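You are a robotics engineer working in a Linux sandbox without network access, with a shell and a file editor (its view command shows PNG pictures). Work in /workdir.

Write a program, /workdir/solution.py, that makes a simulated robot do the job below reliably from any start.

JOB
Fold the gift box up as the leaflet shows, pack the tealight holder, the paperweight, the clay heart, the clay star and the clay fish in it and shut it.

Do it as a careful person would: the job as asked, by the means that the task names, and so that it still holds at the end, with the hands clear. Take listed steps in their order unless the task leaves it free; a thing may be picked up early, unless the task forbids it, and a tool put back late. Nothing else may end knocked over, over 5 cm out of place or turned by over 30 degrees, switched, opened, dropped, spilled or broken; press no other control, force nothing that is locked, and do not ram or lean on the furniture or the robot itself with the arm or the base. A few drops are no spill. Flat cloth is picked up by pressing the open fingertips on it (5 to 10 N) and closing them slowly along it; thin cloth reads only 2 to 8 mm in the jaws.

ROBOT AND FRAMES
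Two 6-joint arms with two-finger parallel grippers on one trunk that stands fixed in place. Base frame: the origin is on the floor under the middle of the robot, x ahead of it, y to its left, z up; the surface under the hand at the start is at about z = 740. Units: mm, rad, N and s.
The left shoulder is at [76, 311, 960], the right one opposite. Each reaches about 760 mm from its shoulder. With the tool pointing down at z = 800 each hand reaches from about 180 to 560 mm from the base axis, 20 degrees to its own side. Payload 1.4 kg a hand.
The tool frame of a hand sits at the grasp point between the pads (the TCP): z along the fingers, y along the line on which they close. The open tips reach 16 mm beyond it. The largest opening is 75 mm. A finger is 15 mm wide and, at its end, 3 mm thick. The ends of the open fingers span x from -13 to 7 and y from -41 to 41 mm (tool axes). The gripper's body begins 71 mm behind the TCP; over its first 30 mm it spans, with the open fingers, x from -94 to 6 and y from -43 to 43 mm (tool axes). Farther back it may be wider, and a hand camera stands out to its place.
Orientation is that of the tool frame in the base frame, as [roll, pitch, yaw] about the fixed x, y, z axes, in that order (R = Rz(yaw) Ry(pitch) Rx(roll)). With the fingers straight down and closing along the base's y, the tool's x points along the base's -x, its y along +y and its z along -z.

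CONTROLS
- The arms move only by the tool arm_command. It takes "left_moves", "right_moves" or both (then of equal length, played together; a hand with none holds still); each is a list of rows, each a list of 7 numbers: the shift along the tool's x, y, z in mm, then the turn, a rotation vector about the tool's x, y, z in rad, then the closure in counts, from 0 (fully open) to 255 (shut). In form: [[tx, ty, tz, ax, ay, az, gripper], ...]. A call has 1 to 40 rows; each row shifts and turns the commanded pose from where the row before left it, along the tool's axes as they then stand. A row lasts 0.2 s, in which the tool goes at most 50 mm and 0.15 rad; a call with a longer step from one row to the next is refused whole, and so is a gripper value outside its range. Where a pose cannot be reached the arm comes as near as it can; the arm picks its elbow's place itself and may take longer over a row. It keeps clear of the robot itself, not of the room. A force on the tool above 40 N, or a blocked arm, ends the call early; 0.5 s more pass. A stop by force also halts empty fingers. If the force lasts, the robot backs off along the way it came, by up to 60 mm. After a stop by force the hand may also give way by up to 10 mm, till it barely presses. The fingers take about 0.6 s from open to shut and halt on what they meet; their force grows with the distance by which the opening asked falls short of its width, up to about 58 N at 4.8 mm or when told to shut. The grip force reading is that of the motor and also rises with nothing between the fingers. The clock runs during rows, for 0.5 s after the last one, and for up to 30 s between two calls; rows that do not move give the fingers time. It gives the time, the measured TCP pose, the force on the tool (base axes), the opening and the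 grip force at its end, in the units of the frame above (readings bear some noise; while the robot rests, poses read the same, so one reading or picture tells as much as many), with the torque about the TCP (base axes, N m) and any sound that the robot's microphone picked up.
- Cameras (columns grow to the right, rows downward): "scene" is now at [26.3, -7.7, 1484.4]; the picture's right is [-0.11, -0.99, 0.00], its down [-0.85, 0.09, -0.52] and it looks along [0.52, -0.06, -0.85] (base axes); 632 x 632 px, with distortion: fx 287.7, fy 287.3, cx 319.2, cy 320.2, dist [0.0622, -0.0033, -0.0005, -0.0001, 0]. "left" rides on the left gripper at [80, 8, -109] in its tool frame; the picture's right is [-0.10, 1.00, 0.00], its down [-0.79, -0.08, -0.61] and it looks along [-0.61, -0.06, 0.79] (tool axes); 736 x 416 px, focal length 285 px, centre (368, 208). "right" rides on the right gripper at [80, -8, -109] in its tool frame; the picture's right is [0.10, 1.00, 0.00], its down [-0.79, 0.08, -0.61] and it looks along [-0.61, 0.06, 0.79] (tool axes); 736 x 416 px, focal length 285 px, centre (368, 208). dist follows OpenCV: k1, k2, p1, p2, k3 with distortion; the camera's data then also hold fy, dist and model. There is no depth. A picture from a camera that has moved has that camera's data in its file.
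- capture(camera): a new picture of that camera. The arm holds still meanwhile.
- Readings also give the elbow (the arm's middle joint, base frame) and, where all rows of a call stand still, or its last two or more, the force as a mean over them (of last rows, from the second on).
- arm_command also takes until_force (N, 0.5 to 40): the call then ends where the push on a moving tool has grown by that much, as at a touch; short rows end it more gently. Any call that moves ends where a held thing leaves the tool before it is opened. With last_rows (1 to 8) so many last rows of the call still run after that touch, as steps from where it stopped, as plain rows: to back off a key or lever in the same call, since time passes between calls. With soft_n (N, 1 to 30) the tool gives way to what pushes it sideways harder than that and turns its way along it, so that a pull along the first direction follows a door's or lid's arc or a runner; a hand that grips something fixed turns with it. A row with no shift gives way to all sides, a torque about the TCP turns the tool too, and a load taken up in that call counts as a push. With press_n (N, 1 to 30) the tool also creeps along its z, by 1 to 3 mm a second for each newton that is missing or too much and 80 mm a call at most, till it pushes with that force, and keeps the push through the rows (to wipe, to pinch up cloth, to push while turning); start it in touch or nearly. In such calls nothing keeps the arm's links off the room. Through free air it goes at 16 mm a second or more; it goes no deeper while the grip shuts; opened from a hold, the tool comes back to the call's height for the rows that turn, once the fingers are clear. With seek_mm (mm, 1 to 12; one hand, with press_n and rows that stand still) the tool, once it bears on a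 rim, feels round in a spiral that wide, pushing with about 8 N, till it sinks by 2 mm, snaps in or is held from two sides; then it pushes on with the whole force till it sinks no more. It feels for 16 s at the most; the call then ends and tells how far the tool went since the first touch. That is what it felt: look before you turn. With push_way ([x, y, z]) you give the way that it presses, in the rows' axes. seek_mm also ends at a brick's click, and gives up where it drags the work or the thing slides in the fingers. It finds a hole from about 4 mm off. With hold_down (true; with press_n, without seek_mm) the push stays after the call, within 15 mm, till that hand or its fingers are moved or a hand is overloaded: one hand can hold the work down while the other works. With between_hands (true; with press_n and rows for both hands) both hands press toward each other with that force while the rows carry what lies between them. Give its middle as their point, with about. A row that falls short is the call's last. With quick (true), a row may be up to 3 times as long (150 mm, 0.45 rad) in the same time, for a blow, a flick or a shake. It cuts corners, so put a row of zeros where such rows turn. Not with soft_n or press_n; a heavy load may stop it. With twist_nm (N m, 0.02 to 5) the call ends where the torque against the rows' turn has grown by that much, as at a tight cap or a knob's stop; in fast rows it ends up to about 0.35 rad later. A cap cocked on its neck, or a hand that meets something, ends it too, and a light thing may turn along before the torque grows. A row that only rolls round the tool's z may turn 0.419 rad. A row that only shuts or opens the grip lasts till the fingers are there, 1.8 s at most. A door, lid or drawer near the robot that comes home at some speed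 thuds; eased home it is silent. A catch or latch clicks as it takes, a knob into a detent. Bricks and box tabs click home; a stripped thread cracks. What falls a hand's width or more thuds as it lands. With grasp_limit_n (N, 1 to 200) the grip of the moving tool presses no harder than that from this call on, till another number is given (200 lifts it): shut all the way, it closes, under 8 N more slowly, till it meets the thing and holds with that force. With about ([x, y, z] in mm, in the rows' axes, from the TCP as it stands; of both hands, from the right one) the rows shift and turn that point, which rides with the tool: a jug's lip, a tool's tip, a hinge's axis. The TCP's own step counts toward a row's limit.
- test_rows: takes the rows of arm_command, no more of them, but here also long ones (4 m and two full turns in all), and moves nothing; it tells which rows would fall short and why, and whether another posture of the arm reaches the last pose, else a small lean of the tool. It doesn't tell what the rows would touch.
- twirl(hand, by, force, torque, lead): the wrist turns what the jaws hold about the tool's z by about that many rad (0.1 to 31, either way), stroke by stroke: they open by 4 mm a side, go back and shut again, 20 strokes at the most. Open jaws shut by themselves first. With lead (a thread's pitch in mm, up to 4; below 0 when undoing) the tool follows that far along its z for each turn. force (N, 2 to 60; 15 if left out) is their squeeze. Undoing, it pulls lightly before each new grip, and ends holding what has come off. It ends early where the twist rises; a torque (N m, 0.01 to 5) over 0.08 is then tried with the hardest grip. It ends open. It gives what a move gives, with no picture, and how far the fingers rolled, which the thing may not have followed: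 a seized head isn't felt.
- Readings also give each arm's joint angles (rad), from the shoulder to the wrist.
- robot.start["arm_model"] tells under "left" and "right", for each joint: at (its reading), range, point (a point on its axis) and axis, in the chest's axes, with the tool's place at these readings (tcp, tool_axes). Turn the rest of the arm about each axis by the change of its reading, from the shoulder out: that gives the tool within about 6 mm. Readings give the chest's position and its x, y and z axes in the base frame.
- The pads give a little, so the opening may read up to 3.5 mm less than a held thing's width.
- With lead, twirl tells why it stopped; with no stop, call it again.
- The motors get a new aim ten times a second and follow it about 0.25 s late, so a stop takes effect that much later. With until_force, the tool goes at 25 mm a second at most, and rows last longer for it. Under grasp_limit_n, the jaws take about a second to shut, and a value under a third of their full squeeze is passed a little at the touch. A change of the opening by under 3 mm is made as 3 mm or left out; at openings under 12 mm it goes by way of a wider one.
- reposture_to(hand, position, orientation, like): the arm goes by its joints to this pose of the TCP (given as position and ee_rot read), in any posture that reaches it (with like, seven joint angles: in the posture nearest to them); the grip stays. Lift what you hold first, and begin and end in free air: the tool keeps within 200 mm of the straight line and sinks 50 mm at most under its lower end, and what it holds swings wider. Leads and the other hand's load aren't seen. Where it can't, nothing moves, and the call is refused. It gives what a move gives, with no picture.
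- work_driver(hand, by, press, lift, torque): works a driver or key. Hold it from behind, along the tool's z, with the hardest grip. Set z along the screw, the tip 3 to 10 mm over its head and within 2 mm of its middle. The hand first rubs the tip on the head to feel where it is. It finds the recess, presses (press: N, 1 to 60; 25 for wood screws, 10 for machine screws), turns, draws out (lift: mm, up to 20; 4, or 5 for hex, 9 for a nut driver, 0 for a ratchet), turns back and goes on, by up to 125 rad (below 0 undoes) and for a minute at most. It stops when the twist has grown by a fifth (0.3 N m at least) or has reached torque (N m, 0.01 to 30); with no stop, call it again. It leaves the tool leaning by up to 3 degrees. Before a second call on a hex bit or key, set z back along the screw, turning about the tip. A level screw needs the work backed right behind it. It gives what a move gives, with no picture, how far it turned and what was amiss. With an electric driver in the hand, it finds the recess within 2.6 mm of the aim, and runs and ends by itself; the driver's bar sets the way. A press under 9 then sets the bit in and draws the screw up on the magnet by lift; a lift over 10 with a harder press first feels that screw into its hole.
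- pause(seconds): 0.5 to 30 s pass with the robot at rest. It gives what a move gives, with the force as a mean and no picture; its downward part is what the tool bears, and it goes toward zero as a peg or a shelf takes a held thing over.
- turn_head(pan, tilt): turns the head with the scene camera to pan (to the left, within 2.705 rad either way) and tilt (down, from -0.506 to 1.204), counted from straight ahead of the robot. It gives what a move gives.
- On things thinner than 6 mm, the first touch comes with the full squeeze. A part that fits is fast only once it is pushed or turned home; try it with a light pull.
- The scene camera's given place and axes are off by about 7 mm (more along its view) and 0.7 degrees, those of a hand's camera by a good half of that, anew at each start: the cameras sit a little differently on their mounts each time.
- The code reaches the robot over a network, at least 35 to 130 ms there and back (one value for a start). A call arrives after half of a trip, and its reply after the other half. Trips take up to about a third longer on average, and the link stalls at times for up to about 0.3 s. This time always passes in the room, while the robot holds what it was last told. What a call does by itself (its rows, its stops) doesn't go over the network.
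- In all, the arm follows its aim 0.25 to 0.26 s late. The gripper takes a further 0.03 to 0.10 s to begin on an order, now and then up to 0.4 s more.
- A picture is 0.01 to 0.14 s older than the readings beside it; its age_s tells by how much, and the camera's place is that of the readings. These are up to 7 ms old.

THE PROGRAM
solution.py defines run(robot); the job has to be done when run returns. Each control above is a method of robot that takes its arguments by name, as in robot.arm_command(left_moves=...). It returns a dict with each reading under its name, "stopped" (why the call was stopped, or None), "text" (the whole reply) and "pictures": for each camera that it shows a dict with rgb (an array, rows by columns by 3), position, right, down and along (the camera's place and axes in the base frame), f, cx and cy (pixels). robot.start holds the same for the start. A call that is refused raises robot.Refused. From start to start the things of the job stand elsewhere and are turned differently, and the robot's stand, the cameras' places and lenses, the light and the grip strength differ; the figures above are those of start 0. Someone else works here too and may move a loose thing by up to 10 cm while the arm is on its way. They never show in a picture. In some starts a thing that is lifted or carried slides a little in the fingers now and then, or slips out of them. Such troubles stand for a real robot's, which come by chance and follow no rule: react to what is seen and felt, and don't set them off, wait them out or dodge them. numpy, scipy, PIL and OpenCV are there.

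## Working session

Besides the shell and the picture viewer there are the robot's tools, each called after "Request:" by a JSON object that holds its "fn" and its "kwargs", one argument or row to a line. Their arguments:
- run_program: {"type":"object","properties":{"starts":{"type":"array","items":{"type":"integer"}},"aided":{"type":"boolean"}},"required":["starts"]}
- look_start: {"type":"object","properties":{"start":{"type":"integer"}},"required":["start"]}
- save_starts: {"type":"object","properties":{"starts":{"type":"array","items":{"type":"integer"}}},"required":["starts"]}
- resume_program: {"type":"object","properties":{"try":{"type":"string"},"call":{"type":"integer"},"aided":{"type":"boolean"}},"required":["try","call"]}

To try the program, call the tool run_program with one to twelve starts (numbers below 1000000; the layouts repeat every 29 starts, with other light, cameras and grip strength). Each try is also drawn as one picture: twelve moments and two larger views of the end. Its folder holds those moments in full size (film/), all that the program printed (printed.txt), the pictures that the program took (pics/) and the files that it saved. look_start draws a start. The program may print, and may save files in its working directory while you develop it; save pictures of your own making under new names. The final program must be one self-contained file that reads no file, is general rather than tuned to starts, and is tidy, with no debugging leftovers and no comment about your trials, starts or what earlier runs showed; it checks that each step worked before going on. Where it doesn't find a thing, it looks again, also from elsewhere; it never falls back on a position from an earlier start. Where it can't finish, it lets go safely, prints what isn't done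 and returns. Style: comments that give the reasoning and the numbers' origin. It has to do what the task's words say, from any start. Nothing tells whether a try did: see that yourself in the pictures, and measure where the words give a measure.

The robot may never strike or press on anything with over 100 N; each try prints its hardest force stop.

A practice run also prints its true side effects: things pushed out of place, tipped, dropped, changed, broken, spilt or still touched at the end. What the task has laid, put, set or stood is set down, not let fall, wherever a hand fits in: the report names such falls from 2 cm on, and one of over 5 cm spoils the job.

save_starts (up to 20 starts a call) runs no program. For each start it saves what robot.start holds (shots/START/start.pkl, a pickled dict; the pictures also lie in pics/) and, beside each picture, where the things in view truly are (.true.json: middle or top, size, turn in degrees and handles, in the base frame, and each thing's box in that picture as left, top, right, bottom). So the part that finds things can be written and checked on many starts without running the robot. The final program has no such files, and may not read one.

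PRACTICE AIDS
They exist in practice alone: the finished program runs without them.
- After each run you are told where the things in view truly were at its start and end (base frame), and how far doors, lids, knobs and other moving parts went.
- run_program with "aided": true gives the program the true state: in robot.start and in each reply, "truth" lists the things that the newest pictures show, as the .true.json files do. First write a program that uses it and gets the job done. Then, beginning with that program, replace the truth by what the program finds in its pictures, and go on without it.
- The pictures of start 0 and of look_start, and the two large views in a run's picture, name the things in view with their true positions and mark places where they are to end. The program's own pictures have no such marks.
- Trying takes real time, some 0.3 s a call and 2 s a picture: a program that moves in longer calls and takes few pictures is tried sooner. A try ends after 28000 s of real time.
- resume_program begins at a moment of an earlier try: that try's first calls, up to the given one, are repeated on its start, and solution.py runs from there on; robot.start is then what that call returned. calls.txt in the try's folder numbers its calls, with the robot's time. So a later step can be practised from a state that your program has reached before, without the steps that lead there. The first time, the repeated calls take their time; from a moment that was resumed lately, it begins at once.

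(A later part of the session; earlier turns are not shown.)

Request:
{"fn": "run_program", "kwargs": {
  "starts": [334,320,321,325,326,327,328,330,332,333,336,337],
  "aided": true
}}

```text
start 334: the program ran to its end; ended at 1258 s after 447 calls; force stops 0; side effects: none; picture: runs/084_start334/film.png
truly, at the start (base frame, mm): gift box middle [484.0, 75.0, 741.0], turned 172.0 degrees; tealight holder middle [413.0, -497.0, 749.0], turned 97.0 degrees; gift box inside top [484.0, 74.0, 743.0], turned 172.0 degrees; paperweight middle [643.0, -338.0, 749.0], turned -160.0 degrees; clay heart middle [421.0, 387.0, 748.0], turned 126.0 degrees; clay fish middle [768.0, 234.0, 748.0], turned -109.0 degrees; gift box right front ear middle [379.0, 204.0, 741.0], turned to -0.0 degrees (shut 90.0, open 0.0); gift box right side middle [363.0, 93.0, 741.0], turned to 0.0 degrees (shut 90.0, open 0.0); gift box front wall middle [500.0, 187.0, 741.0], turned to -0.0 degrees (shut 90.0, open 0.0); gift box wall top middle [504.0, 215.0, 741.0], turned to -0.0 degrees (shut 90.0, open 0.0); gift box inner wall middle [508.0, 243.0, 741.0], turned to -0.0 degrees (shut 90.0, open 0.0); gift box right back ear middle [347.0, -18.0, 741.0], turned to 0.0 degrees (shut 90.0, open 0.0); gift box back wall middle [468.0, -36.0, 741.0], turned to -0.0 degrees (shut 90.0, open 0.0); gift box lid flap middle [438.0, -243.0, 741.0], turned to 0.0 degrees (shut 90.0, open 0.0); gift box left front ear middle [621.0, 169.0, 741.0], turned to -0.0 degrees (shut 90.0, open 0.0); gift box left side middle [605.0, 58.0, 741.0], turned to 0.0 degrees (shut 90.0, open 0.0)
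truly, at the end (base frame, mm): gift box middle [384.0, 8.0, 742.0], turned 180.0 degrees; tealight holder middle [413.0, -497.0, 749.0], turned 97.0 degrees; gift box inside top [384.0, 7.0, 743.0], turned 180.0 degrees; paperweight middle [643.0, -338.0, 749.0], turned -160.0 degrees; clay heart middle [421.0, 387.0, 748.0], turned 126.0 degrees; clay star middle [701.0, 327.0, 748.0], turned 129.0 degrees; clay fish middle [768.0, 234.0, 748.0], turned -109.0 degrees; gift box lid flap middle [383.0, -305.0, 759.0], turned to 54.4 degrees (shut 90.0, open 0.0); gift box right lid wing middle [292.0, -214.0, 761.0], turned to 93.0 degrees (shut 90.0, open 0.0); gift box lid middle [383.0, -211.0, 741.0], turned to 0.1 degrees (shut 90.0, open 0.0); gift box left lid wing middle [473.0, -215.0, 761.0], turned to 96.9 degrees (shut 90.0, open 0.0); gift box right front ear middle [316.0, 92.0, 767.0], turned to 89.6 degrees (shut 90.0, open 0.0); gift box wall top middle [384.0, 92.0, 793.0], turned to 82.2 degrees (shut 90.0, open 0.0); gift box front wall middle [384.0, 95.0, 767.0], turned to 89.5 degrees (shut 90.0, open 0.0)
truly, parts that move: gift box right front ear turns from 90 (shut) to 0 (open) degrees: -0 at the start, -26.9 to 147.2 on the way, 89.6 at the end; gift box right side turns from 90 (shut) to 0 (open) degrees: 0 at the start, 0 to 145.8 on the way, 89.6 at the end; gift box front wall turns from 90 (shut) to 0 (open) degrees: -0 at the start, -0.1 to 91.2 on the way, 89.5 at the end; gift box wall top turns from 90 (shut) to 0 (open) degrees: -0 at the start, -0.2 to 142.9 on the way, 82.2 at the end; gift box inner wall turns from 90 (shut) to 0 (open) degrees: -0 at the start, -0 to 102.2 on the way, 97.2 at the end; gift box right back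 ear turns from 90 (shut) to 0 (open) degrees: 0 at the start, -26.8 to 161.5 on the way, 92.9 at the end; gift box back wall turns from 90 (shut) to 0 (open) degrees: -0 at the start, -1.4 to 0.3 on the way, -0.1 at the end; gift box lid flap turns from 90 (shut) to 0 (open) degrees: 0 at the start, -0.1 to 95.9 on the way, 54.4 at the end

start 320: the program ran to its end; ended at 1341 s after 477 calls; force stops 0; side effects: none; picture: runs/084_start320/film.png
truly, at the start (base frame, mm): gift box middle [479.0, 18.0, 741.0], turned 166.0 degrees; tealight holder middle [412.0, -445.0, 749.0], turned -25.0 degrees; gift box inside top [479.0, 16.0, 743.0], turned 166.0 degrees; paperweight middle [289.0, -390.0, 749.0], turned 145.0 degrees; clay heart middle [492.0, 366.0, 748.0], turned 96.0 degrees; clay star middle [560.0, 280.0, 748.0], turned 10.0 degrees; clay fish middle [588.0, 362.0, 748.0], turned -140.0 degrees; gift box right front ear middle [387.0, 156.0, 741.0], turned to -0.0 degrees (shut 90.0, open 0.0); gift box right lid wing middle [318.0, -172.0, 741.0], turned to 0.0 degrees (shut 90.0, open 0.0); gift box right side middle [361.0, 46.0, 741.0], turned to 0.0 degrees (shut 90.0, open 0.0); gift box right back ear middle [335.0, -62.0, 741.0], turned to 0.0 degrees (shut 90.0, open 0.0); gift box front wall middle [506.0, 127.0, 741.0], turned to -0.0 degrees (shut 90.0, open 0.0); gift box wall top middle [513.0, 155.0, 741.0], turned to -0.0 degrees (shut 90.0, open 0.0); gift box inner wall middle [519.0, 182.0, 741.0], turned to -0.0 degrees (shut 90.0, open 0.0); gift box lid middle [428.0, -195.0, 741.0], turned to 0.0 degrees (shut 90.0, open 0.0); gift box back wall middle [453.0, -92.0, 741.0], turned to -0.0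 degrees (shut 90.0, open 0.0)
truly, at the end (base frame, mm): clay star middle [422.0, 45.0, 751.0], turned 129.0 degrees; gift box wall top middle [377.0, 98.0, 793.0], turned to 88.6 degrees (shut 90.0, open 0.0); gift box front wall middle [377.0, 101.0, 767.0], turned to 89.4 degrees (shut 90.0, open 0.0); gift box inner wall middle [377.0, 94.0, 768.0], turned to 90.6 degrees (shut 90.0, open 0.0)
truly, parts that move: gift box right front ear turns from 90 (shut) to 0 (open) degrees: -0 at the start, -28.1 to 146.9 on the way, 89.6 at the end; gift box right lid wing turns from 90 (shut) to 0 (open) degrees: 0 at the start, 0 to 158.9 on the way, 93.2 at the end; gift box right side turns from 90 (shut) to 0 (open) degrees: 0 at the start, 0 to 146.9 on the way, 89.1 at the end; gift box right back ear turns from 90 (shut) to 0 (open) degrees: 0 at the start, -28.1 to 161.3 on the way, 89.6 at the end; gift box front wall turns from 90 (shut) to 0 (open) degrees: -0 at the start, -0.1 to 90.9 on the way, 89.4 at the end; gift box wall top turns from 90 (shut) to 0 (open) degrees: -0 at the start, -0.2 to 140.2 on the way, 88.6 at the end; gift box inner wall turns from 90 (shut) to 0 (open) degrees: -0 at the start, -0 to 107.1 on the way, 90.6 at the end; gift box lid turns from 90 (shut) to 0 (open) degrees: 0 at the start, -1 to 93.4 on the way, 93.4 at the end

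start 321: the program ran to its end; ended at 1473 s after 504 calls; force stops 0; side effects: none; picture: runs/084_start321/film.png
truly, at the start (base frame, mm): gift box middle [393.0, 69.0, 741.0], turned 169.0 degrees; tealight holder middle [578.0, -366.0, 749.0], turned -68.0 degrees; gift box inside top [393.0, 67.0, 743.0], turned 169.0 degrees; paperweight middle [332.0, -452.0, 749.0], turned 7.0 degrees; clay heart middle [377.0, 356.0, 748.0], turned 40.0 degrees; clay star middle [495.0, 521.0, 748.0], turned -1.0 degrees; clay fish middle [309.0, 461.0, 748.0], turned -122.0 degrees; gift box right front ear middle [295.0, 202.0, 741.0], turned to -0.0 degrees (shut 90.0, open 0.0); gift box inner wall middle [425.0, 235.0, 741.0], turned to -0.0 degrees (shut 90.0, open 0.0); gift box wall top middle [420.0, 207.0, 741.0], turned to -0.0 degrees (shut 90.0, open 0.0); gift box front wall middle [414.0, 179.0, 741.0], turned to -0.0 degrees (shut 90.0, open 0.0); gift box lid flap middle [332.0, -247.0, 741.0], turned to 0.0 degrees (shut 90.0, open 0.0); gift box right side middle [273.0, 92.0, 741.0], turned to 0.0 degrees (shut 90.0, open 0.0); gift box left front ear middle [534.0, 156.0, 741.0], turned to -0.0 degrees (shut 90.0, open 0.0); gift box left lid wing middle [461.0, -171.0, 741.0], turned to 0.0 degrees (shut 90.0, open 0.0); gift box lid middle [352.0, -146.0, 741.0], turned to 0.0 degrees (shut 90.0, open 0.0)
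truly, at the end (base frame, mm): gift box middle [391.0, 24.0, 741.0], turned 180.0 degrees; clay star middle [442.0, 54.0, 751.0], turned -100.0 degrees; gift box wall top middle [391.0, 107.0, 792.0], turned to 91.5 degrees (shut 90.0, open 0.0); gift box front wall middle [391.0, 110.0, 767.0], turned to 89.4 degrees (shut 90.0, open 0.0); gift box inner wall middle [391.0, 103.0, 767.0], turned to 87.8 degrees (shut 90.0, open 0.0)
truly, parts that move: gift box right front ear turns from 90 (shut) to 0 (open) degrees: -0 at the start, -26.9 to 146.9 on the way, 89.6 at the end; gift box inner wall turns from 90 (shut) to 0 (open) degrees: -0 at the start, -0 to 109.1 on the way, 87.8 at the end; gift box wall top turns from 90 (shut) to 0 (open) degrees: -0 at the start, -0.2 to 146.1 on the way, 91.5 at the end; gift box front wall turns from 90 (shut) to 0 (open) degrees: -0 at the start, -0.1 to 90.5 on the way, 89.4 at the end; gift box lid flap turns from 90 (shut) to 0 (open) degrees: 0 at the start, 0 to 109.2 on the way, 86.3 at the end; gift box right side turns from 90 (shut) to 0 (open) degrees: 0 at the start, 0 to 145.8 on the way, 89.3 at the end; gift box left front ear turns from 90 (shut) to 0 (open) degrees: -0 at the start, -24.2 to 147.3 on the way, 89.6 at the end; gift box left lid wing turns from 90 (shut) to 0 (open) degrees: 0 at the start, 0 to 160.4 on the way, 93.3 at the end

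start 325: the program ran to its end; ended at 1445 s after 514 calls; force stops 0; side effects: none; picture: runs/084_start325/film.png
truly, at the start (base frame, mm): gift box middle [403.0, 103.0, 741.0], turned 156.0 degrees; tealight holder middle [295.0, -430.0, 749.0], turned -109.0 degrees; gift box inside top [402.0, 101.0, 743.0], turned 156.0 degrees; paperweight middle [338.0, -321.0, 749.0], turned 29.0 degrees; clay heart middle [276.0, 315.0, 748.0], turned 77.0 degrees; clay star middle [339.0, 391.0, 748.0], turned 164.0 degrees; clay fish middle [496.0, 362.0, 748.0], turned -79.0 degrees; gift box right front ear middle [338.0, 256.0, 741.0], turned to -0.0 degrees (shut 90.0, open 0.0); gift box right lid wing middle [209.0, -54.0, 741.0], turned to 0.0 degrees (shut 90.0, open 0.0); gift box lid middle [312.0, -97.0, 741.0], turned to 0.0 degrees (shut 90.0, open 0.0); gift box right side middle [291.0, 153.0, 741.0], turned to 0.0 degrees (shut 90.0, open 0.0); gift box back wall middle [356.0, 0.0, 741.0], turned to -0.0 degrees (shut 90.0, open 0.0); gift box right back ear middle [245.0, 51.0, 741.0], turned to 0.0 degrees (shut 90.0, open 0.0); gift box front wall middle [449.0, 205.0, 741.0], turned to -0.0 degrees (shut 90.0, open 0.0); gift box wall top middle [461.0, 231.0, 741.0], turned to -0.0 degrees (shut 90.0, open 0.0); gift box lid flap middle [269.0, -190.0, 741.0], turned to 0.0 degrees (shut 90.0, open 0.0)
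truly, at the end (base frame, mm): clay star middle [430.0, 55.0, 751.0], turned -1.0 degrees; gift box wall top middle [389.0, 106.0, 792.0], turned to 91.3 degrees (shut 90.0, open 0.0); gift box front wall middle [389.0, 109.0, 767.0], turned to 89.4 degrees (shut 90.0, open 0.0); gift box inner wall middle [389.0, 102.0, 767.0], turned to 87.9 degrees (shut 90.0, open 0.0)
truly, parts that move: gift box right front ear turns from 90 (shut) to 0 (open) degrees: -0 at the start, -9.4 to 147.3 on the way, 89.6 at the end; gift box right lid wing turns from 90 (shut) to 0 (open) degrees: 0 at the start, 0 to 154.1 on the way, 91.4 at the end; gift box lid turns from 90 (shut) to 0 (open) degrees: 0 at the start, -0.8 to 93.8 on the way, 93.8 at the end; gift box right side turns from 90 (shut) to 0 (open) degrees: 0 at the start, 0 to 139.1 on the way, 89.3 at the end; gift box back wall turns from 90 (shut) to 0 (open) degrees: -0 at the start, -1.5 to 90.5 on the way, 87.6 at the end; gift box right back ear turns from 90 (shut) to 0 (open) degrees: 0 at the start, -9.3 to 161.6 on the way, 89.5 at the end; gift box front wall turns from 90 (shut) to 0 (open) degrees: -0 at the start, -0.1 to 91.2 on the way, 89.4 at the end; gift box wall top turns from 90 (shut) to 0 (open) degrees: -0 at the start, -0.2 to 142 on the way, 91.3 at the end

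start 326: the program ran to its end; ended at 1374 s after 484 calls; force stops 0; side effects: none; picture: runs/084_start326/film.png
truly, at the start (base frame, mm): gift box middle [467.0, 103.0, 741.0], turned 171.0 degrees; tealight holder middle [445.0, -311.0, 749.0], turned -39.0 degrees; gift box inside top [467.0, 101.0, 743.0], turned 171.0 degrees; paperweight middle [332.0, -418.0, 749.0], turned -173.0 degrees; clay heart middle [383.0, 508.0, 748.0], turned 57.0 degrees; clay star middle [334.0, 372.0, 748.0], turned -63.0 degrees; clay fish middle [457.0, 442.0, 748.0], turned 103.0 degrees; gift box right lid wing middle [322.0, -99.0, 741.0], turned to 0.0 degrees (shut 90.0, open 0.0); gift box right back ear middle [329.0, 12.0, 741.0], turned to 0.0 degrees (shut 90.0, open 0.0); gift box right front ear middle [364.0, 233.0, 741.0], turned to -0.0 degrees (shut 90.0, open 0.0); gift box lid middle [433.0, -114.0, 741.0], turned to 0.0 degrees (shut 90.0, open 0.0); gift box inner wall middle [493.0, 271.0, 741.0], turned to -0.0 degrees (shut 90.0, open 0.0); gift box back wall middle [449.0, -8.0, 741.0], turned to -0.0 degrees (shut 90.0, open 0.0); gift box wall top middle [489.0, 242.0, 741.0], turned to -0.0 degrees (shut 90.0, open 0.0); gift box front wall middle [485.0, 214.0, 741.0], turned to -0.0 degrees (shut 90.0, open 0.0); gift box lid flap middle [417.0, -215.0, 741.0], turned to 0.0 degrees (shut 90.0, open 0.0)
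truly, at the end (base frame, mm): gift box middle [388.0, 31.0, 741.0], turned -179.0 degrees; clay star middle [433.0, 63.0, 751.0], turned 152.0 degrees; gift box wall top middle [386.0, 114.0, 793.0], turned to 84.2 degrees (shut 90.0, open 0.0); gift box front wall middle [386.0, 117.0, 767.0], turned to 89.5 degrees (shut 90.0, open 0.0); gift box inner wall middle [386.0, 110.0, 768.0], turned to 95.1 degrees (shut 90.0, open 0.0)
truly, parts that move: gift box right lid wing turns from 90 (shut) to 0 (open) degrees: 0 at the start, 0 to 155.6 on the way, 91.2 at the end; gift box right back ear turns from 90 (shut) to 0 (open) degrees: 0 at the start, -16.8 to 161.4 on the way, 89.7 at the end; gift box right front ear turns from 90 (shut) to 0 (open) degrees: -0 at the start, -16.8 to 146.9 on the way, 89.6 at the end; gift box lid turns from 90 (shut) to 0 (open) degrees: 0 at the start, -0.9 to 93.3 on the way, 93.3 at the end; gift box inner wall turns from 90 (shut) to 0 (open) degrees: -0 at the start, -0 to 108 on the way, 95.1 at the end; gift box back wall turns from 90 (shut) to 0 (open) degrees: -0 at the start, -2.6 to 90.5 on the way, 87.6 at the end; gift box wall top turns from 90 (shut) to 0 (open) degrees: -0 at the start, -0.3 to 137.5 on the way, 84.2 at the end; gift box front wall turns from 90 (shut) to 0 (open) degrees: -0 at the start, -0.1 to 90.4 on the way, 89.5 at the end

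start 327: the program ran to its end; ended at 1446 s after 507 calls; force stops 0; side effects: none; picture: runs/084_start327/film.png
truly, at the start (base frame, mm): gift box middle [372.0, 62.0, 741.0], turned 164.0 degrees; tealight holder middle [346.0, -362.0, 749.0], turned -25.0 degrees; gift box inside top [371.0, 60.0, 743.0], turned 164.0 degrees; paperweight middle [439.0, -410.0, 749.0], turned 135.0 degrees; clay heart middle [404.0, 465.0, 748.0], turned -114.0 degrees; clay star middle [370.0, 338.0, 748.0], turned -147.0 degrees; clay fish middle [610.0, 294.0, 748.0], turned -81.0 degrees; gift box lid flap middle [283.0, -247.0, 741.0], turned to 0.0 degrees (shut 90.0, open 0.0); gift box left lid wing middle [418.0, -183.0, 741.0], turned to 0.0 degrees (shut 90.0, open 0.0); gift box lid middle [311.0, -149.0, 741.0], turned to -0.0 degrees (shut 90.0, open 0.0); gift box right front ear middle [286.0, 204.0, 741.0], turned to -0.0 degrees (shut 90.0, open 0.0); gift box inner wall middle [419.0, 225.0, 741.0], turned to -0.0 degrees (shut 90.0, open 0.0); gift box wall top middle [411.0, 198.0, 741.0], turned to -0.0 degrees (shut 90.0, open 0.0); gift box right lid wing middle [203.0, -121.0, 741.0], turned to 0.0 degrees (shut 90.0, open 0.0)
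truly, at the end (base frame, mm): gift box middle [392.0, 24.0, 741.0], turned 179.0 degrees; clay star middle [434.0, 58.0, 751.0], turned 79.0 degrees; gift box wall top middle [393.0, 107.0, 793.0], turned to 87.1 degrees (shut 90.0, open 0.0); gift box front wall middle [393.0, 111.0, 767.0], turned to 89.5 degrees (shut 90.0, open 0.0); gift box inner wall middle [393.0, 104.0, 768.0], turned to 92.5 degrees (shut 90.0, open 0.0)
truly, parts that move: gift box lid flap turns from 90 (shut) to 0 (open) degrees: 0 at the start, 0 to 108.6 on the way, 86 at the end; gift box left lid wing turns from 90 (shut) to 0 (open) degrees: 0 at the start, 0 to 163.3 on the way, 95.1 at the end; gift box lid turns from 90 (shut) to 0 (open) degrees: -0 at the start, -1.1 to 93.3 on the way, 93.3 at the end; gift box right front ear turns from 90 (shut) to 0 (open) degrees: -0 at the start, -20 to 147.1 on the way, 89.6 at the end; gift box inner wall turns from 90 (shut) to 0 (open) degrees: -0 at the start, -0 to 108.6 on the way, 92.5 at the end; gift box wall top turns from 90 (shut) to 0 (open) degrees: -0 at the start, -0.2 to 144.1 on the way, 87.1 at the end; gift box right lid wing turns from 90 (shut) to 0 (open) degrees: 0 at the start, 0 to 149.6 on the way, 94.4 at the end; gift box front wall turns from 90 (shut) to 0 (open) degrees: -0 at the start, -0.1 to 90.5 on the way, 89.5 at the end

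start 328: the program ran to its end; ended at 1504 s after 520 calls; force stops 0; side effects: none; picture: runs/084_start328/film.png
truly, at the start (base frame, mm): gift box middle [446.0, -4.0, 741.0], turned -179.0 degrees; tealight holder middle [419.0, -466.0, 749.0], turned 171.0 degrees; gift box inside top [446.0, -6.0, 743.0], turned -179.0 degrees; paperweight middle [542.0, -388.0, 749.0], turned -134.0 degrees; clay heart middle [526.0, 274.0, 748.0], turned -17.0 degrees; clay star middle [693.0, 218.0, 748.0], turned 179.0 degrees; clay fish middle [367.0, 352.0, 748.0], turned -76.0 degrees; gift box right front ear middle [321.0, 105.0, 741.0], turned to -0.0 degrees (shut 90.0, open 0.0); gift box right side middle [324.0, -8.0, 741.0], turned to 0.0 degrees (shut 90.0, open 0.0); gift box front wall middle [443.0, 108.0, 741.0], turned to -0.0 degrees (shut 90.0, open 0.0); gift box wall top middle [442.0, 137.0, 741.0], turned to -0.0 degrees (shut 90.0, open 0.0); gift box inner wall middle [442.0, 165.0, 741.0], turned to -0.0 degrees (shut 90.0, open 0.0); gift box right back ear middle [327.0, -119.0, 741.0], turned to 0.0 degrees (shut 90.0, open 0.0); gift box lid flap middle [454.0, -326.0, 741.0], turned to 0.0 degrees (shut 90.0, open 0.0); gift box left front ear middle [565.0, 111.0, 741.0], turned to -0.0 degrees (shut 90.0, open 0.0); gift box back wall middle [449.0, -117.0, 741.0], turned to -0.0 degrees (shut 90.0, open 0.0)
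truly, at the end (base frame, mm): clay star middle [436.0, 48.0, 751.0], turned -121.0 degrees; gift box wall top middle [390.0, 89.0, 792.0], turned to 93.0 degrees (shut 90.0, open 0.0); gift box front wall middle [390.0, 93.0, 767.0], turned to 89.5 degrees (shut 90.0, open 0.0); gift box inner wall middle [390.0, 86.0, 767.0], turned to 86.2 degrees (shut 90.0, open 0.0)
truly, parts that move: gift box right front ear turns from 90 (shut) to 0 (open) degrees: -0 at the start, -21.2 to 147.4 on the way, 89.6 at the end; gift box right side turns from 90 (shut) to 0 (open) degrees: 0 at the start, -0.2 to 143.8 on the way, 89.5 at the end; gift box front wall turns from 90 (shut) to 0 (open) degrees: -0 at the start, -0.1 to 90.9 on the way, 89.5 at the end; gift box wall top turns from 90 (shut) to 0 (open) degrees: -0 at the start, -0.2 to 136.2 on the way, 93 at the end; gift box inner wall turns from 90 (shut) to 0 (open) degrees: -0 at the start, -0 to 110.2 on the way, 86.2 at the end; gift box right back ear turns from 90 (shut) to 0 (open) degrees: 0 at the start, -21.2 to 161.3 on the way, 89.5 at the end; gift box lid flap turns from 90 (shut) to 0 (open) degrees: 0 at the start, 0 to 112.8 on the way, 85.3 at the end; gift box left front ear turns from 90 (shut) to 0 (open) degrees: -0 at the start, -13.9 to 147 on the way, 89.6 at the end

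start 330: the program ran to its end; ended at 1446 s after 512 calls; force stops 0; side effects: none; picture: runs/084_start330/film.png
truly, at the start (base frame, mm): gift box middle [400.0, 62.0, 741.0], turned 156.0 degrees; tealight holder middle [343.0, -341.0, 749.0], turned -55.0 degrees; gift box inside top [399.0, 60.0, 743.0], turned 156.0 degrees; paperweight middle [441.0, -366.0, 749.0], turned 130.0 degrees; clay heart middle [410.0, 330.0, 748.0], turned -39.0 degrees; clay star middle [483.0, 448.0, 748.0], turned 176.0 degrees; clay fish middle [547.0, 296.0, 748.0], turned 52.0 degrees; gift box lid middle [311.0, -139.0, 741.0], turned to 0.0 degrees (shut 90.0, open 0.0); gift box back wall middle [354.0, -41.0, 741.0], turned to -0.0 degrees (shut 90.0, open 0.0); gift box right lid wing middle [208.0, -97.0, 741.0], turned to 0.0 degrees (shut 90.0, open 0.0); gift box left lid wing middle [412.0, -187.0, 741.0], turned to 0.0 degrees (shut 90.0, open 0.0); gift box right back ear middle [243.0, 9.0, 741.0], turned to 0.0 degrees (shut 90.0, open 0.0); gift box lid flap middle [270.0, -233.0, 741.0], turned to 0.0 degrees (shut 90.0, open 0.0); gift box left back ear middle [466.0, -90.0, 741.0], turned to 0.0 degrees (shut 90.0, open 0.0); gift box right side middle [288.0, 111.0, 741.0], turned to 0.0 degrees (shut 90.0, open 0.0); gift box left side middle [512.0, 12.0, 741.0], turned to 0.0 degrees (shut 90.0, open 0.0)
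truly, at the end (base frame, mm): clay star middle [437.0, 57.0, 751.0], turned 16.0 degrees; gift box wall top middle [389.0, 103.0, 792.0], turned to 91.1 degrees (shut 90.0, open 0.0); gift box front wall middle [389.0, 106.0, 767.0], turned to 89.5 degrees (shut 90.0, open 0.0); gift box inner wall middle [389.0, 99.0, 767.0], turned to 88.4 degrees (shut 90.0, open 0.0)
truly, parts that move: gift box lid turns from 90 (shut) to 0 (open) degrees: 0 at the start, -0.9 to 93.5 on the way, 93.5 at the end; gift box back wall turns from 90 (shut) to 0 (open) degrees: -0 at the start, -1.9 to 90.5 on the way, 87.6 at the end; gift box right lid wing turns from 90 (shut) to 0 (open) degrees: 0 at the start, 0 to 160 on the way, 93.4 at the end; gift box left lid wing turns from 90 (shut) to 0 (open) degrees: 0 at the start, 0 to 155.8 on the way, 90.6 at the end; gift box right back ear turns from 90 (shut) to 0 (open) degrees: 0 at the start, -23.1 to 161.4 on the way, 89.5 at the end; gift box lid flap turns from 90 (shut) to 0 (open) degrees: 0 at the start, -0.1 to 108 on the way, 85.9 at the end; gift box left back ear turns from 90 (shut) to 0 (open) degrees: 0 at the start, -21 to 156.2 on the way, 89.5 at the end; gift box right side turns from 90 (shut) to 0 (open) degrees: 0 at the start, 0 to 144.5 on the way, 89.2 at the end

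start 332: the program ran to its end; ended at 1576 s after 568 calls; force stops 0; side effects: none; picture: runs/084_start332/film.png
truly, at the start (base frame, mm): gift box middle [384.0, 80.0, 741.0], turned 170.0 degrees; tealight holder middle [602.0, -288.0, 749.0], turned 70.0 degrees; gift box inside top [384.0, 78.0, 743.0], turned 170.0 degrees; paperweight middle [423.0, -362.0, 749.0], turned -6.0 degrees; clay heart middle [352.0, 389.0, 748.0], turned -162.0 degrees; clay star middle [285.0, 273.0, 748.0], turned -25.0 degrees; clay fish middle [533.0, 423.0, 748.0], turned -123.0 degrees; gift box back wall middle [365.0, -31.0, 741.0], turned to -0.0 degrees (shut 90.0, open 0.0); gift box lid middle [346.0, -136.0, 741.0], turned to 0.0 degrees (shut 90.0, open 0.0); gift box right lid wing middle [236.0, -120.0, 741.0], turned to 0.0 degrees (shut 90.0, open 0.0); gift box right back ear middle [245.0, -9.0, 741.0], turned to 0.0 degrees (shut 90.0, open 0.0); gift box right front ear middle [283.0, 211.0, 741.0], turned to -0.0 degrees (shut 90.0, open 0.0); gift box left lid wing middle [456.0, -159.0, 741.0], turned to 0.0 degrees (shut 90.0, open 0.0); gift box lid flap middle [329.0, -237.0, 741.0], turned to 0.0 degrees (shut 90.0, open 0.0); gift box left back ear middle [485.0, -51.0, 741.0], turned to 0.0 degrees (shut 90.0, open 0.0); gift box wall top middle [408.0, 219.0, 741.0], turned to -0.0 degrees (shut 90.0, open 0.0)
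truly, at the end (base frame, mm): gift box middle [386.0, 28.0, 741.0], turned -180.0 degrees; clay star middle [437.0, 60.0, 751.0], turned -142.0 degrees; gift box wall top middle [385.0, 112.0, 793.0], turned to 88.3 degrees (shut 90.0, open 0.0); gift box front wall middle [385.0, 115.0, 767.0], turned to 89.4 degrees (shut 90.0, open 0.0); gift box inner wall middle [385.0, 108.0, 768.0], turned to 91.3 degrees (shut 90.0, open 0.0)
truly, parts that move: gift box back wall turns from 90 (shut) to 0 (open) degrees: -0 at the start, -0.9 to 90.5 on the way, 87.6 at the end; gift box lid turns from 90 (shut) to 0 (open) degrees: 0 at the start, -0.9 to 92.7 on the way, 92.7 at the end; gift box right lid wing turns from 90 (shut) to 0 (open) degrees: 0 at the start, 0 to 157.5 on the way, 94.2 at the end; gift box right back ear turns from 90 (shut) to 0 (open) degrees: 0 at the start, -25.2 to 161.4 on the way, 89.5 at the end; gift box right front ear turns from 90 (shut) to 0 (open) degrees: -0 at the start, -25.3 to 147.1 on the way, 89.6 at the end; gift box left lid wing turns from 90 (shut) to 0 (open) degrees: 0 at the start, 0 to 164.9 on the way, 95.8 at the end; gift box lid flap turns from 90 (shut) to 0 (open) degrees: 0 at the start, -0.1 to 108.5 on the way, 86.6 at the end; gift box left back ear turns from 90 (shut) to 0 (open) degrees: 0 at the start, -21.8 to 157.1 on the way, 89.5 at the end

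start 333: the program ran to its end; ended at 1615 s after 564 calls; force stops 0; side effects: none; picture: runs/084_start333/film.png
truly, at the start (base frame, mm): gift box middle [481.0, 68.0, 741.0], turned -169.0 degrees; tealight holder middle [411.0, -412.0, 749.0], turned 85.0 degrees; gift box inside top [482.0, 67.0, 743.0], turned -169.0 degrees; paperweight middle [696.0, -373.0, 749.0], turned -143.0 degrees; clay heart middle [471.0, 371.0, 748.0], turned -2.0 degrees; clay star middle [384.0, 308.0, 748.0], turned 85.0 degrees; clay fish middle [586.0, 373.0, 748.0], turned -150.0 degrees; gift box right front ear middle [340.0, 155.0, 741.0], turned to -0.0 degrees (shut 90.0, open 0.0); gift box right side middle [361.0, 45.0, 741.0], turned to 0.0 degrees (shut 90.0, open 0.0); gift box front wall middle [460.0, 179.0, 741.0], turned to -0.0 degrees (shut 90.0, open 0.0); gift box wall top middle [454.0, 207.0, 741.0], turned to -0.0 degrees (shut 90.0, open 0.0); gift box inner wall middle [449.0, 235.0, 741.0], turned to -0.0 degrees (shut 90.0, open 0.0); gift box right back ear middle [383.0, -65.0, 741.0], turned to 0.0 degrees (shut 90.0, open 0.0); gift box back wall middle [503.0, -42.0, 741.0], turned to -0.0 degrees (shut 90.0, open 0.0); gift box left front ear middle [579.0, 202.0, 741.0], turned to -0.0 degrees (shut 90.0, open 0.0); gift box left side middle [601.0, 92.0, 741.0], turned to 0.0 degrees (shut 90.0, open 0.0)
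truly, at the end (base frame, mm): gift box middle [432.0, 45.0, 741.0], turned -178.0 degrees; paperweight middle [480.0, 6.0, 752.0], turned -141.0 degrees; clay heart middle [379.0, 73.0, 751.0], turned -42.0 degrees; clay star middle [484.0, 83.0, 751.0], turned -64.0 degrees; clay fish middle [431.0, 18.0, 751.0], turned 98.0 degrees; gift box wall top middle [429.0, 129.0, 792.0], turned to 91.6 degrees (shut 90.0, open 0.0); gift box front wall middle [429.0, 132.0, 767.0], turned to 89.4 degrees (shut 90.0, open 0.0); gift box inner wall middle [429.0, 125.0, 767.0], turned to 87.6 degrees (shut 90.0, open 0.0)
truly, parts that move: gift box right front ear turns from 90 (shut) to 0 (open) degrees: -0 at the start, -19.7 to 147.7 on the way, 89.6 at the end; gift box right side turns from 90 (shut) to 0 (open) degrees: 0 at the start, -0.1 to 143.2 on the way, 89.3 at the end; gift box front wall turns from 90 (shut) to 0 (open) degrees: -0 at the start, -0.1 to 90.8 on the way, 89.4 at the end; gift box wall top turns from 90 (shut) to 0 (open) degrees: -0 at the start, -0.2 to 141 on the way, 91.6 at the end; gift box inner wall turns from 90 (shut) to 0 (open) degrees: -0 at the start, -0 to 97.1 on the way, 87.6 at the end; gift box right back ear turns from 90 (shut) to 0 (open) degrees: 0 at the start, -19.7 to 161.4 on the way, 89.5 at the end; gift box back wall turns from 90 (shut) to 0 (open) degrees: -0 at the start, -2.5 to 90.5 on the way, 87.7 at the end; gift box left front ear turns from 90 (shut) to 0 (open) degrees: -0 at the start, -10.2 to 146.6 on the way, 89.6 at the end

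start 336: the program ran to its end; ended at 1351 s after 477 calls; force stops 0; side effects: none; picture: runs/084_start336/film.png
truly, at the start (base frame, mm): gift box middle [384.0, 102.0, 741.0], turned 175.0 degrees; tealight holder middle [428.0, -351.0, 749.0], turned 166.0 degrees; gift box inside top [384.0, 100.0, 743.0], turned 175.0 degrees; paperweight middle [565.0, -336.0, 749.0], turned 142.0 degrees; clay heart middle [312.0, 501.0, 748.0], turned -11.0 degrees; clay star middle [313.0, 365.0, 748.0], turned 160.0 degrees; clay fish middle [550.0, 442.0, 748.0], turned 93.0 degrees; gift box right front ear middle [272.0, 225.0, 741.0], turned to -0.0 degrees (shut 90.0, open 0.0); gift box front wall middle [394.0, 214.0, 741.0], turned to -0.0 degrees (shut 90.0, open 0.0); gift box wall top middle [396.0, 243.0, 741.0], turned to -0.0 degrees (shut 90.0, open 0.0); gift box inner wall middle [399.0, 271.0, 741.0], turned to -0.0 degrees (shut 90.0, open 0.0); gift box right side middle [262.0, 113.0, 741.0], turned to 0.0 degrees (shut 90.0, open 0.0); gift box left front ear middle [515.0, 203.0, 741.0], turned to -0.0 degrees (shut 90.0, open 0.0); gift box lid flap middle [355.0, -218.0, 741.0], turned to 0.0 degrees (shut 90.0, open 0.0); gift box left side middle [505.0, 91.0, 741.0], turned to 0.0 degrees (shut 90.0, open 0.0); gift box right back ear middle [252.0, 2.0, 741.0], turned to 0.0 degrees (shut 90.0, open 0.0)
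truly, at the end (base frame, mm): gift box middle [381.0, 24.0, 741.0], turned 180.0 degrees; clay star middle [421.0, 57.0, 751.0], turned 9.0 degrees; gift box wall top middle [381.0, 107.0, 793.0], turned to 88.3 degrees (shut 90.0, open 0.0); gift box front wall middle [381.0, 110.0, 767.0], turned to 89.5 degrees (shut 90.0, open 0.0); gift box inner wall middle [381.0, 103.0, 768.0], turned to 91.2 degrees (shut 90.0, open 0.0)
truly, parts that move: gift box right front ear turns from 90 (shut) to 0 (open) degrees: -0 at the start, -20.8 to 146.8 on the way, 89.6 at the end; gift box front wall turns from 90 (shut) to 0 (open) degrees: -0 at the start, -0.1 to 91 on the way, 89.5 at the end; gift box wall top turns from 90 (shut) to 0 (open) degrees: -0 at the start, -0.2 to 141.5 on the way, 88.3 at the end; gift box inner wall turns from 90 (shut) to 0 (open) degrees: -0 at the start, -0 to 109.7 on the way, 91.2 at the end; gift box right side turns from 90 (shut) to 0 (open) degrees: 0 at the start, 0 to 143.6 on the way, 89 at the end; gift box left front ear turns from 90 (shut) to 0 (open) degrees: -0 at the start, -11.5 to 146.8 on the way, 89.6 at the end; gift box lid flap turns from 90 (shut) to 0 (open) degrees: 0 at the start, -0.1 to 107.9 on the way, 85.6 at the end; gift box left side turns from 90 (shut) to 0 (open) degrees: 0 at the start, 0 to 140.1 on the way, 89 at the end

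start 337: the program ran to its end; ended at 1463 s after 517 calls; force stops 0; side effects: none; picture: runs/084_start337/film.png
truly, at the start (base frame, mm): gift box middle [412.0, 98.0, 741.0], turned -178.0 degrees; tealight holder middle [312.0, -414.0, 749.0], turned 127.0 degrees; gift box inside top [412.0, 97.0, 743.0], turned -178.0 degrees; paperweight middle [535.0, -299.0, 749.0], turned -63.0 degrees; clay heart middle [389.0, 496.0, 748.0], turned 177.0 degrees; clay star middle [292.0, 346.0, 748.0], turned -171.0 degrees; clay fish middle [554.0, 331.0, 748.0], turned 111.0 degrees; gift box inner wall middle [407.0, 268.0, 741.0], turned to -0.0 degrees (shut 90.0, open 0.0); gift box wall top middle [408.0, 240.0, 741.0], turned to -0.0 degrees (shut 90.0, open 0.0); gift box front wall middle [409.0, 211.0, 741.0], turned to -0.0 degrees (shut 90.0, open 0.0); gift box right front ear middle [287.0, 207.0, 741.0], turned to -0.0 degrees (shut 90.0, open 0.0); gift box left front ear middle [531.0, 215.0, 741.0], turned to -0.0 degrees (shut 90.0, open 0.0); gift box right side middle [290.0, 95.0, 741.0], turned to 0.0 degrees (shut 90.0, open 0.0); gift box lid flap middle [422.0, -223.0, 741.0], turned to 0.0 degrees (shut 90.0, open 0.0); gift box left side middle [534.0, 102.0, 741.0], turned to 0.0 degrees (shut 90.0, open 0.0); gift box back wall middle [416.0, -14.0, 741.0], turned to -0.0 degrees (shut 90.0, open 0.0)
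truly, at the end (base frame, mm): gift box middle [391.0, 25.0, 741.0], turned -179.0 degrees; tealight holder middle [338.0, -22.0, 752.0], turned -171.0 degrees; paperweight middle [439.0, -21.0, 752.0], turned 79.0 degrees; clay star middle [434.0, 60.0, 751.0], turned 72.0 degrees; clay fish middle [389.0, -9.0, 751.0], turned -92.0 degrees; gift box wall top middle [390.0, 108.0, 792.0], turned to 90.8 degrees (shut 90.0, open 0.0); gift box front wall middle [390.0, 112.0, 767.0], turned to 89.4 degrees (shut 90.0, open 0.0); gift box inner wall middle [390.0, 104.0, 767.0], turned to 88.5 degrees (shut 90.0, open 0.0)
truly, parts that move: gift box inner wall turns from 90 (shut) to 0 (open) degrees: -0 at the start, -0 to 110.8 on the way, 88.5 at the end; gift box wall top turns from 90 (shut) to 0 (open) degrees: -0 at the start, -0.2 to 143.1 on the way, 90.8 at the end; gift box front wall turns from 90 (shut) to 0 (open) degrees: -0 at the start, -0.1 to 90 on the way, 89.4 at the end; gift box right front ear turns from 90 (shut) to 0 (open) degrees: -0 at the start, -24.2 to 147 on the way, 89.6 at the end; gift box left front ear turns from 90 (shut) to 0 (open) degrees: -0 at the start, -16 to 146.8 on the way, 89.6 at the end; gift box right side turns from 90 (shut) to 0 (open) degrees: 0 at the start, 0 to 144.9 on the way, 89.2 at the end; gift box lid flap turns from 90 (shut) to 0 (open) degrees: 0 at the start, -0.1 to 110.1 on the way, 85.5 at the end; gift box left side turns from 90 (shut) to 0 (open) degrees: 0 at the start, 0 to 141.9 on the way, 89.2 at the end
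```

```bash
cd /workdir; dev/s 084; for d in runs/084*; do echo $d $(grep ' look' $d/out.txt | tail -1 | cut -c1-170); done; tail -40 runs/084_start334/out.txt | cut -c1-220
```

```text
start320 1225s/1549r looks 4:3 | 11:left DONE call 477 real 1717
start321 1355s/1649r looks 6:3 13:4 | 11:leftx2 DONE call 504 real 1814
start325 1328s/1659r looks 4:3 13:4 | 11:left DONE call 514 real 1826
start326 1254s/1522r looks 4:3 | 11:left DONE call 484 real 1687
start327 1326s/1638r looks 4:2 13:4 | 11:leftx2 DONE call 507 real 1807
start328 1388s/1711r looks 4:2 5:3 13:3 19:3 | 11:leftx3 19:T[the jaws did not get the clay star]x2 DONE call 520 real 1875
start330 1328s/1622r looks 4:4 6:3 | 11:left DONE call 512 real 1790
start332 1460s/1776r looks 4:4 5:3 13:5 | 11:left DONE call 568 real 1941
start333 1493s/1806r looks 5:5 6:3 10:2 13:4 15:2 | 11:leftx4 11:err-3.6,-0.8,0.9 DONE call 564 real 1993
start334 1236s/1508r looks 4:3 5:4 6:4 12:3 15:6 | 11:left 12:T[a pose was out of reach] 12:T[stopped in row 36 (right hand): the arm ] 15:T[the clay fish is out of reach]x6 FAILED Trouble('the clay fish is not in the box')
start336 1234s/1504r looks 4:3 | DONE call 477 real 1666
start337 1345s/1660r looks 4:3 5:3 13:3 18:2 | 11:left 18:left 18:T[the item has slipped out of the jaws] DONE call 517 real 1830
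runs/084_start320 look 1341 box [372.6 20. ] -1.3 fit 0.000 back=87() lid=96() flap=88(86.3) no: fish,older,eight,heart, star
runs/084_start321 look 1473 box [402. 31.] -0.1 err [ 0.9 -0.6] -0.1 fit 0.000 back=87() lid=96() flap=88(86.3) no: fish,older,eight,heart, star
runs/084_start325 look 1445 box [383.5 21.2] -0.8 fit 0.000 back=87() lid=97() flap=88() no: fish,older,eight,heart, star
runs/084_start326 look 1373 box [391. 19.3] 0.6 err [-0.2 -0.5] -0.4 fit 0.000 back=87() lid=95() flap=88() no: fish,older,eight,heart, star
runs/084_start327 look 1446 box [389. 28.1] -0.6 err [ 1.3 -0.1] 0.4 fit 0.000 back=87() lid=96() flap=88(86.0) no: fish,older,eight,heart, star
runs/084_start328 look 1504 box [381.3 19.4] -0.5 fit 0.000 back=87() lid=97() flap=88() no: fish,older,eight,heart, star
runs/084_start330 look 1446 box [385.2 22.6] 0.9 fit 0.000 back=87() lid=96() flap=88(85.9) no: fish,older,eight,heart, star
runs/084_start332 look 1576 box [394.8 25.4] 0.1 err [ 0.4 -0.1] 0.1 fit 0.000 back=87() lid=96() flap=88(86.6) no: fish,older,eight,heart, star
runs/084_start333 look 1614 box [432.5 45.4] 2.4 err [-0.5 -1. ] 0.4 fit 0.000 back=87() lid=96() flap=88() no: fish,older,eight,heart, star
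runs/084_start334 look 1236 box [393.5 11.6] -0.0 err [-2.1 -0.4] -0.0 fit 0.000
runs/084_start336 look 1350 box [388.9 23.6] 0.1 err [ 1. -1.] 0.1 fit 0.000 back=87() lid=97() flap=88(85.6) no: fish,older,eight,heart, star
runs/084_start337 look 1463 box [374.4 25. ] 1.0 err [ 0.7 -1.1] 0.0 fit 0.000 back=86() lid=97() flap=88(85.5) no: fish,older,eight,heart, star
    follow 9 gain 1.45 miss [ 4.6 -0.   5.9] slid -0.0 nw=125.2
    follow 6 gain 1.50 miss [-0.1  0.   0.4] slid 0.0 nw=139.2
    follow 2 gain 1.50 miss [-9.9  0.  -4.6] slid 0.0 nw=153.2
    follow 0 gain 1.45 miss [-13.3   0.   -6.4] slid 0.0 nw=158.2
    dwelt l miss [-13.1  -0.5  -7.1]  gap 33.9 0.2  err [-1.4 -0.8] 0.1  
 look 1152 box [393.6  12.4] -0.1 err [-1.1 -0.6] -0.1 fit 0.000 nw=92(93.0) 
== 14 fold the flap up (call 417, 1152 s, real 1423, near 36)
  plan right 50.5 20.0 [ 0.   0.1 -1. ] (30, array([   5.2, -160. ,    4.4]))
    hold l miss [-1.   0.5 -6.7] x [-5.1 10.5 24. ] gap 0.0 38.6  nw=93.0   
    met r miss [-1.3 -1.3 -0.5]  gap 54.3 0.8 tilt [-0.4  0.1  0.2] err [-1.1 -0.6] -0.1  
    waited r miss [-1.9 -4.2  0.5]  gap 52.9 7.0 tilt [-1.9  0.3  0.1] flap=27.3   
 look 1198 box [393.5  12. ] -0.0 err [-2.2 -1. ] -0.0 fit 0.000 flap=8(10.3) 
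  plan right 52.0 20.0 [ 0.   0.1 -1. ] (30, array([   5.2, -160. ,    4.4]))
    hold l miss [-0.4  0.8 -6.8] x [-2.1  8.7 22.6] gap 0.0 38.6  flap=10.3   
    follow 14 gain 1.00 miss [-0.   2.6 -4.1] slid 0.0 flap=43.9
    follow 12 gain 1.05 miss [-0.   3.2 -4.1] slid 0.1 flap=49.3
    follow 5 gain 1.10 miss [-0.   0.5 -1.7] slid 0.0 flap=76.4
    follow 0 gain 0.90 miss [ 0.  -0.9 -0.4] slid 0.2 flap=95.3
    dwelt r miss [-0.2 -0.9 -0.5]  gap 33.9 1.8  err [-2.2 -0. ] -0.0  
 look 1236 box [393.6  11.6] -0.0 err [-2.1 -0.4] -0.0 fit 0.000 flap=57(54.4) 
== 15 pack the clay fish (call 441, 1236 s, real 1508, near 37)
  rake clay fish [780.3 238.3 740. ] -44.77630924411495 [ 0.8 -0.4 -0.5]
TROUBLE the clay fish is out of reach
 look 1236 box [393.5  11.6] -0.0 err [-2.1 -0.4] -0.0 fit 0.000 
  rake clay fish [780.3 238.3 740. ] -44.77630924411495 [ 0.8 -0.4 -0.5]
TROUBLE the clay fish is out of reach
 look 1236 box [393.6  11.6] -0.1 err [-2.1 -0.4] -0.1 fit 0.000 
  rake clay fish [780.3 238.3 740. ] -44.77630924411495 [ 0.8 -0.4 -0.5]
TROUBLE the clay fish is out of reach
 look 1236 box [393.5  11.6] -0.0 err [-2.1 -0.4] -0.0 fit 0.000 
  rake clay fish [780.3 238.3 740. ] -44.77630924411495 [ 0.8 -0.4 -0.5]
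TROUBLE the clay fish is out of reach
 look 1236 box [393.5  11.6] -0.0 err [-2.2 -0.4] -0.0 fit 0.000 
  rake clay fish [780.3 238.3 740. ] -44.77630924411495 [ 0.8 -0.4 -0.5]
TROUBLE the clay fish is out of reach
 look 1236 box [393.6  11.6] -0.0 err [-2.1 -0.4] -0.0 fit 0.000 
  rake clay fish [780.  238.2 740. ] -44.64840216109025 [ 0.8 -0.4 -0.5]
TROUBLE the clay fish is out of reach
 look 1236 box [393.5  11.6] -0.0 err [-2.1 -0.4] -0.0 fit 0.000 
== FAILED Trouble('the clay fish is not in the box')
```

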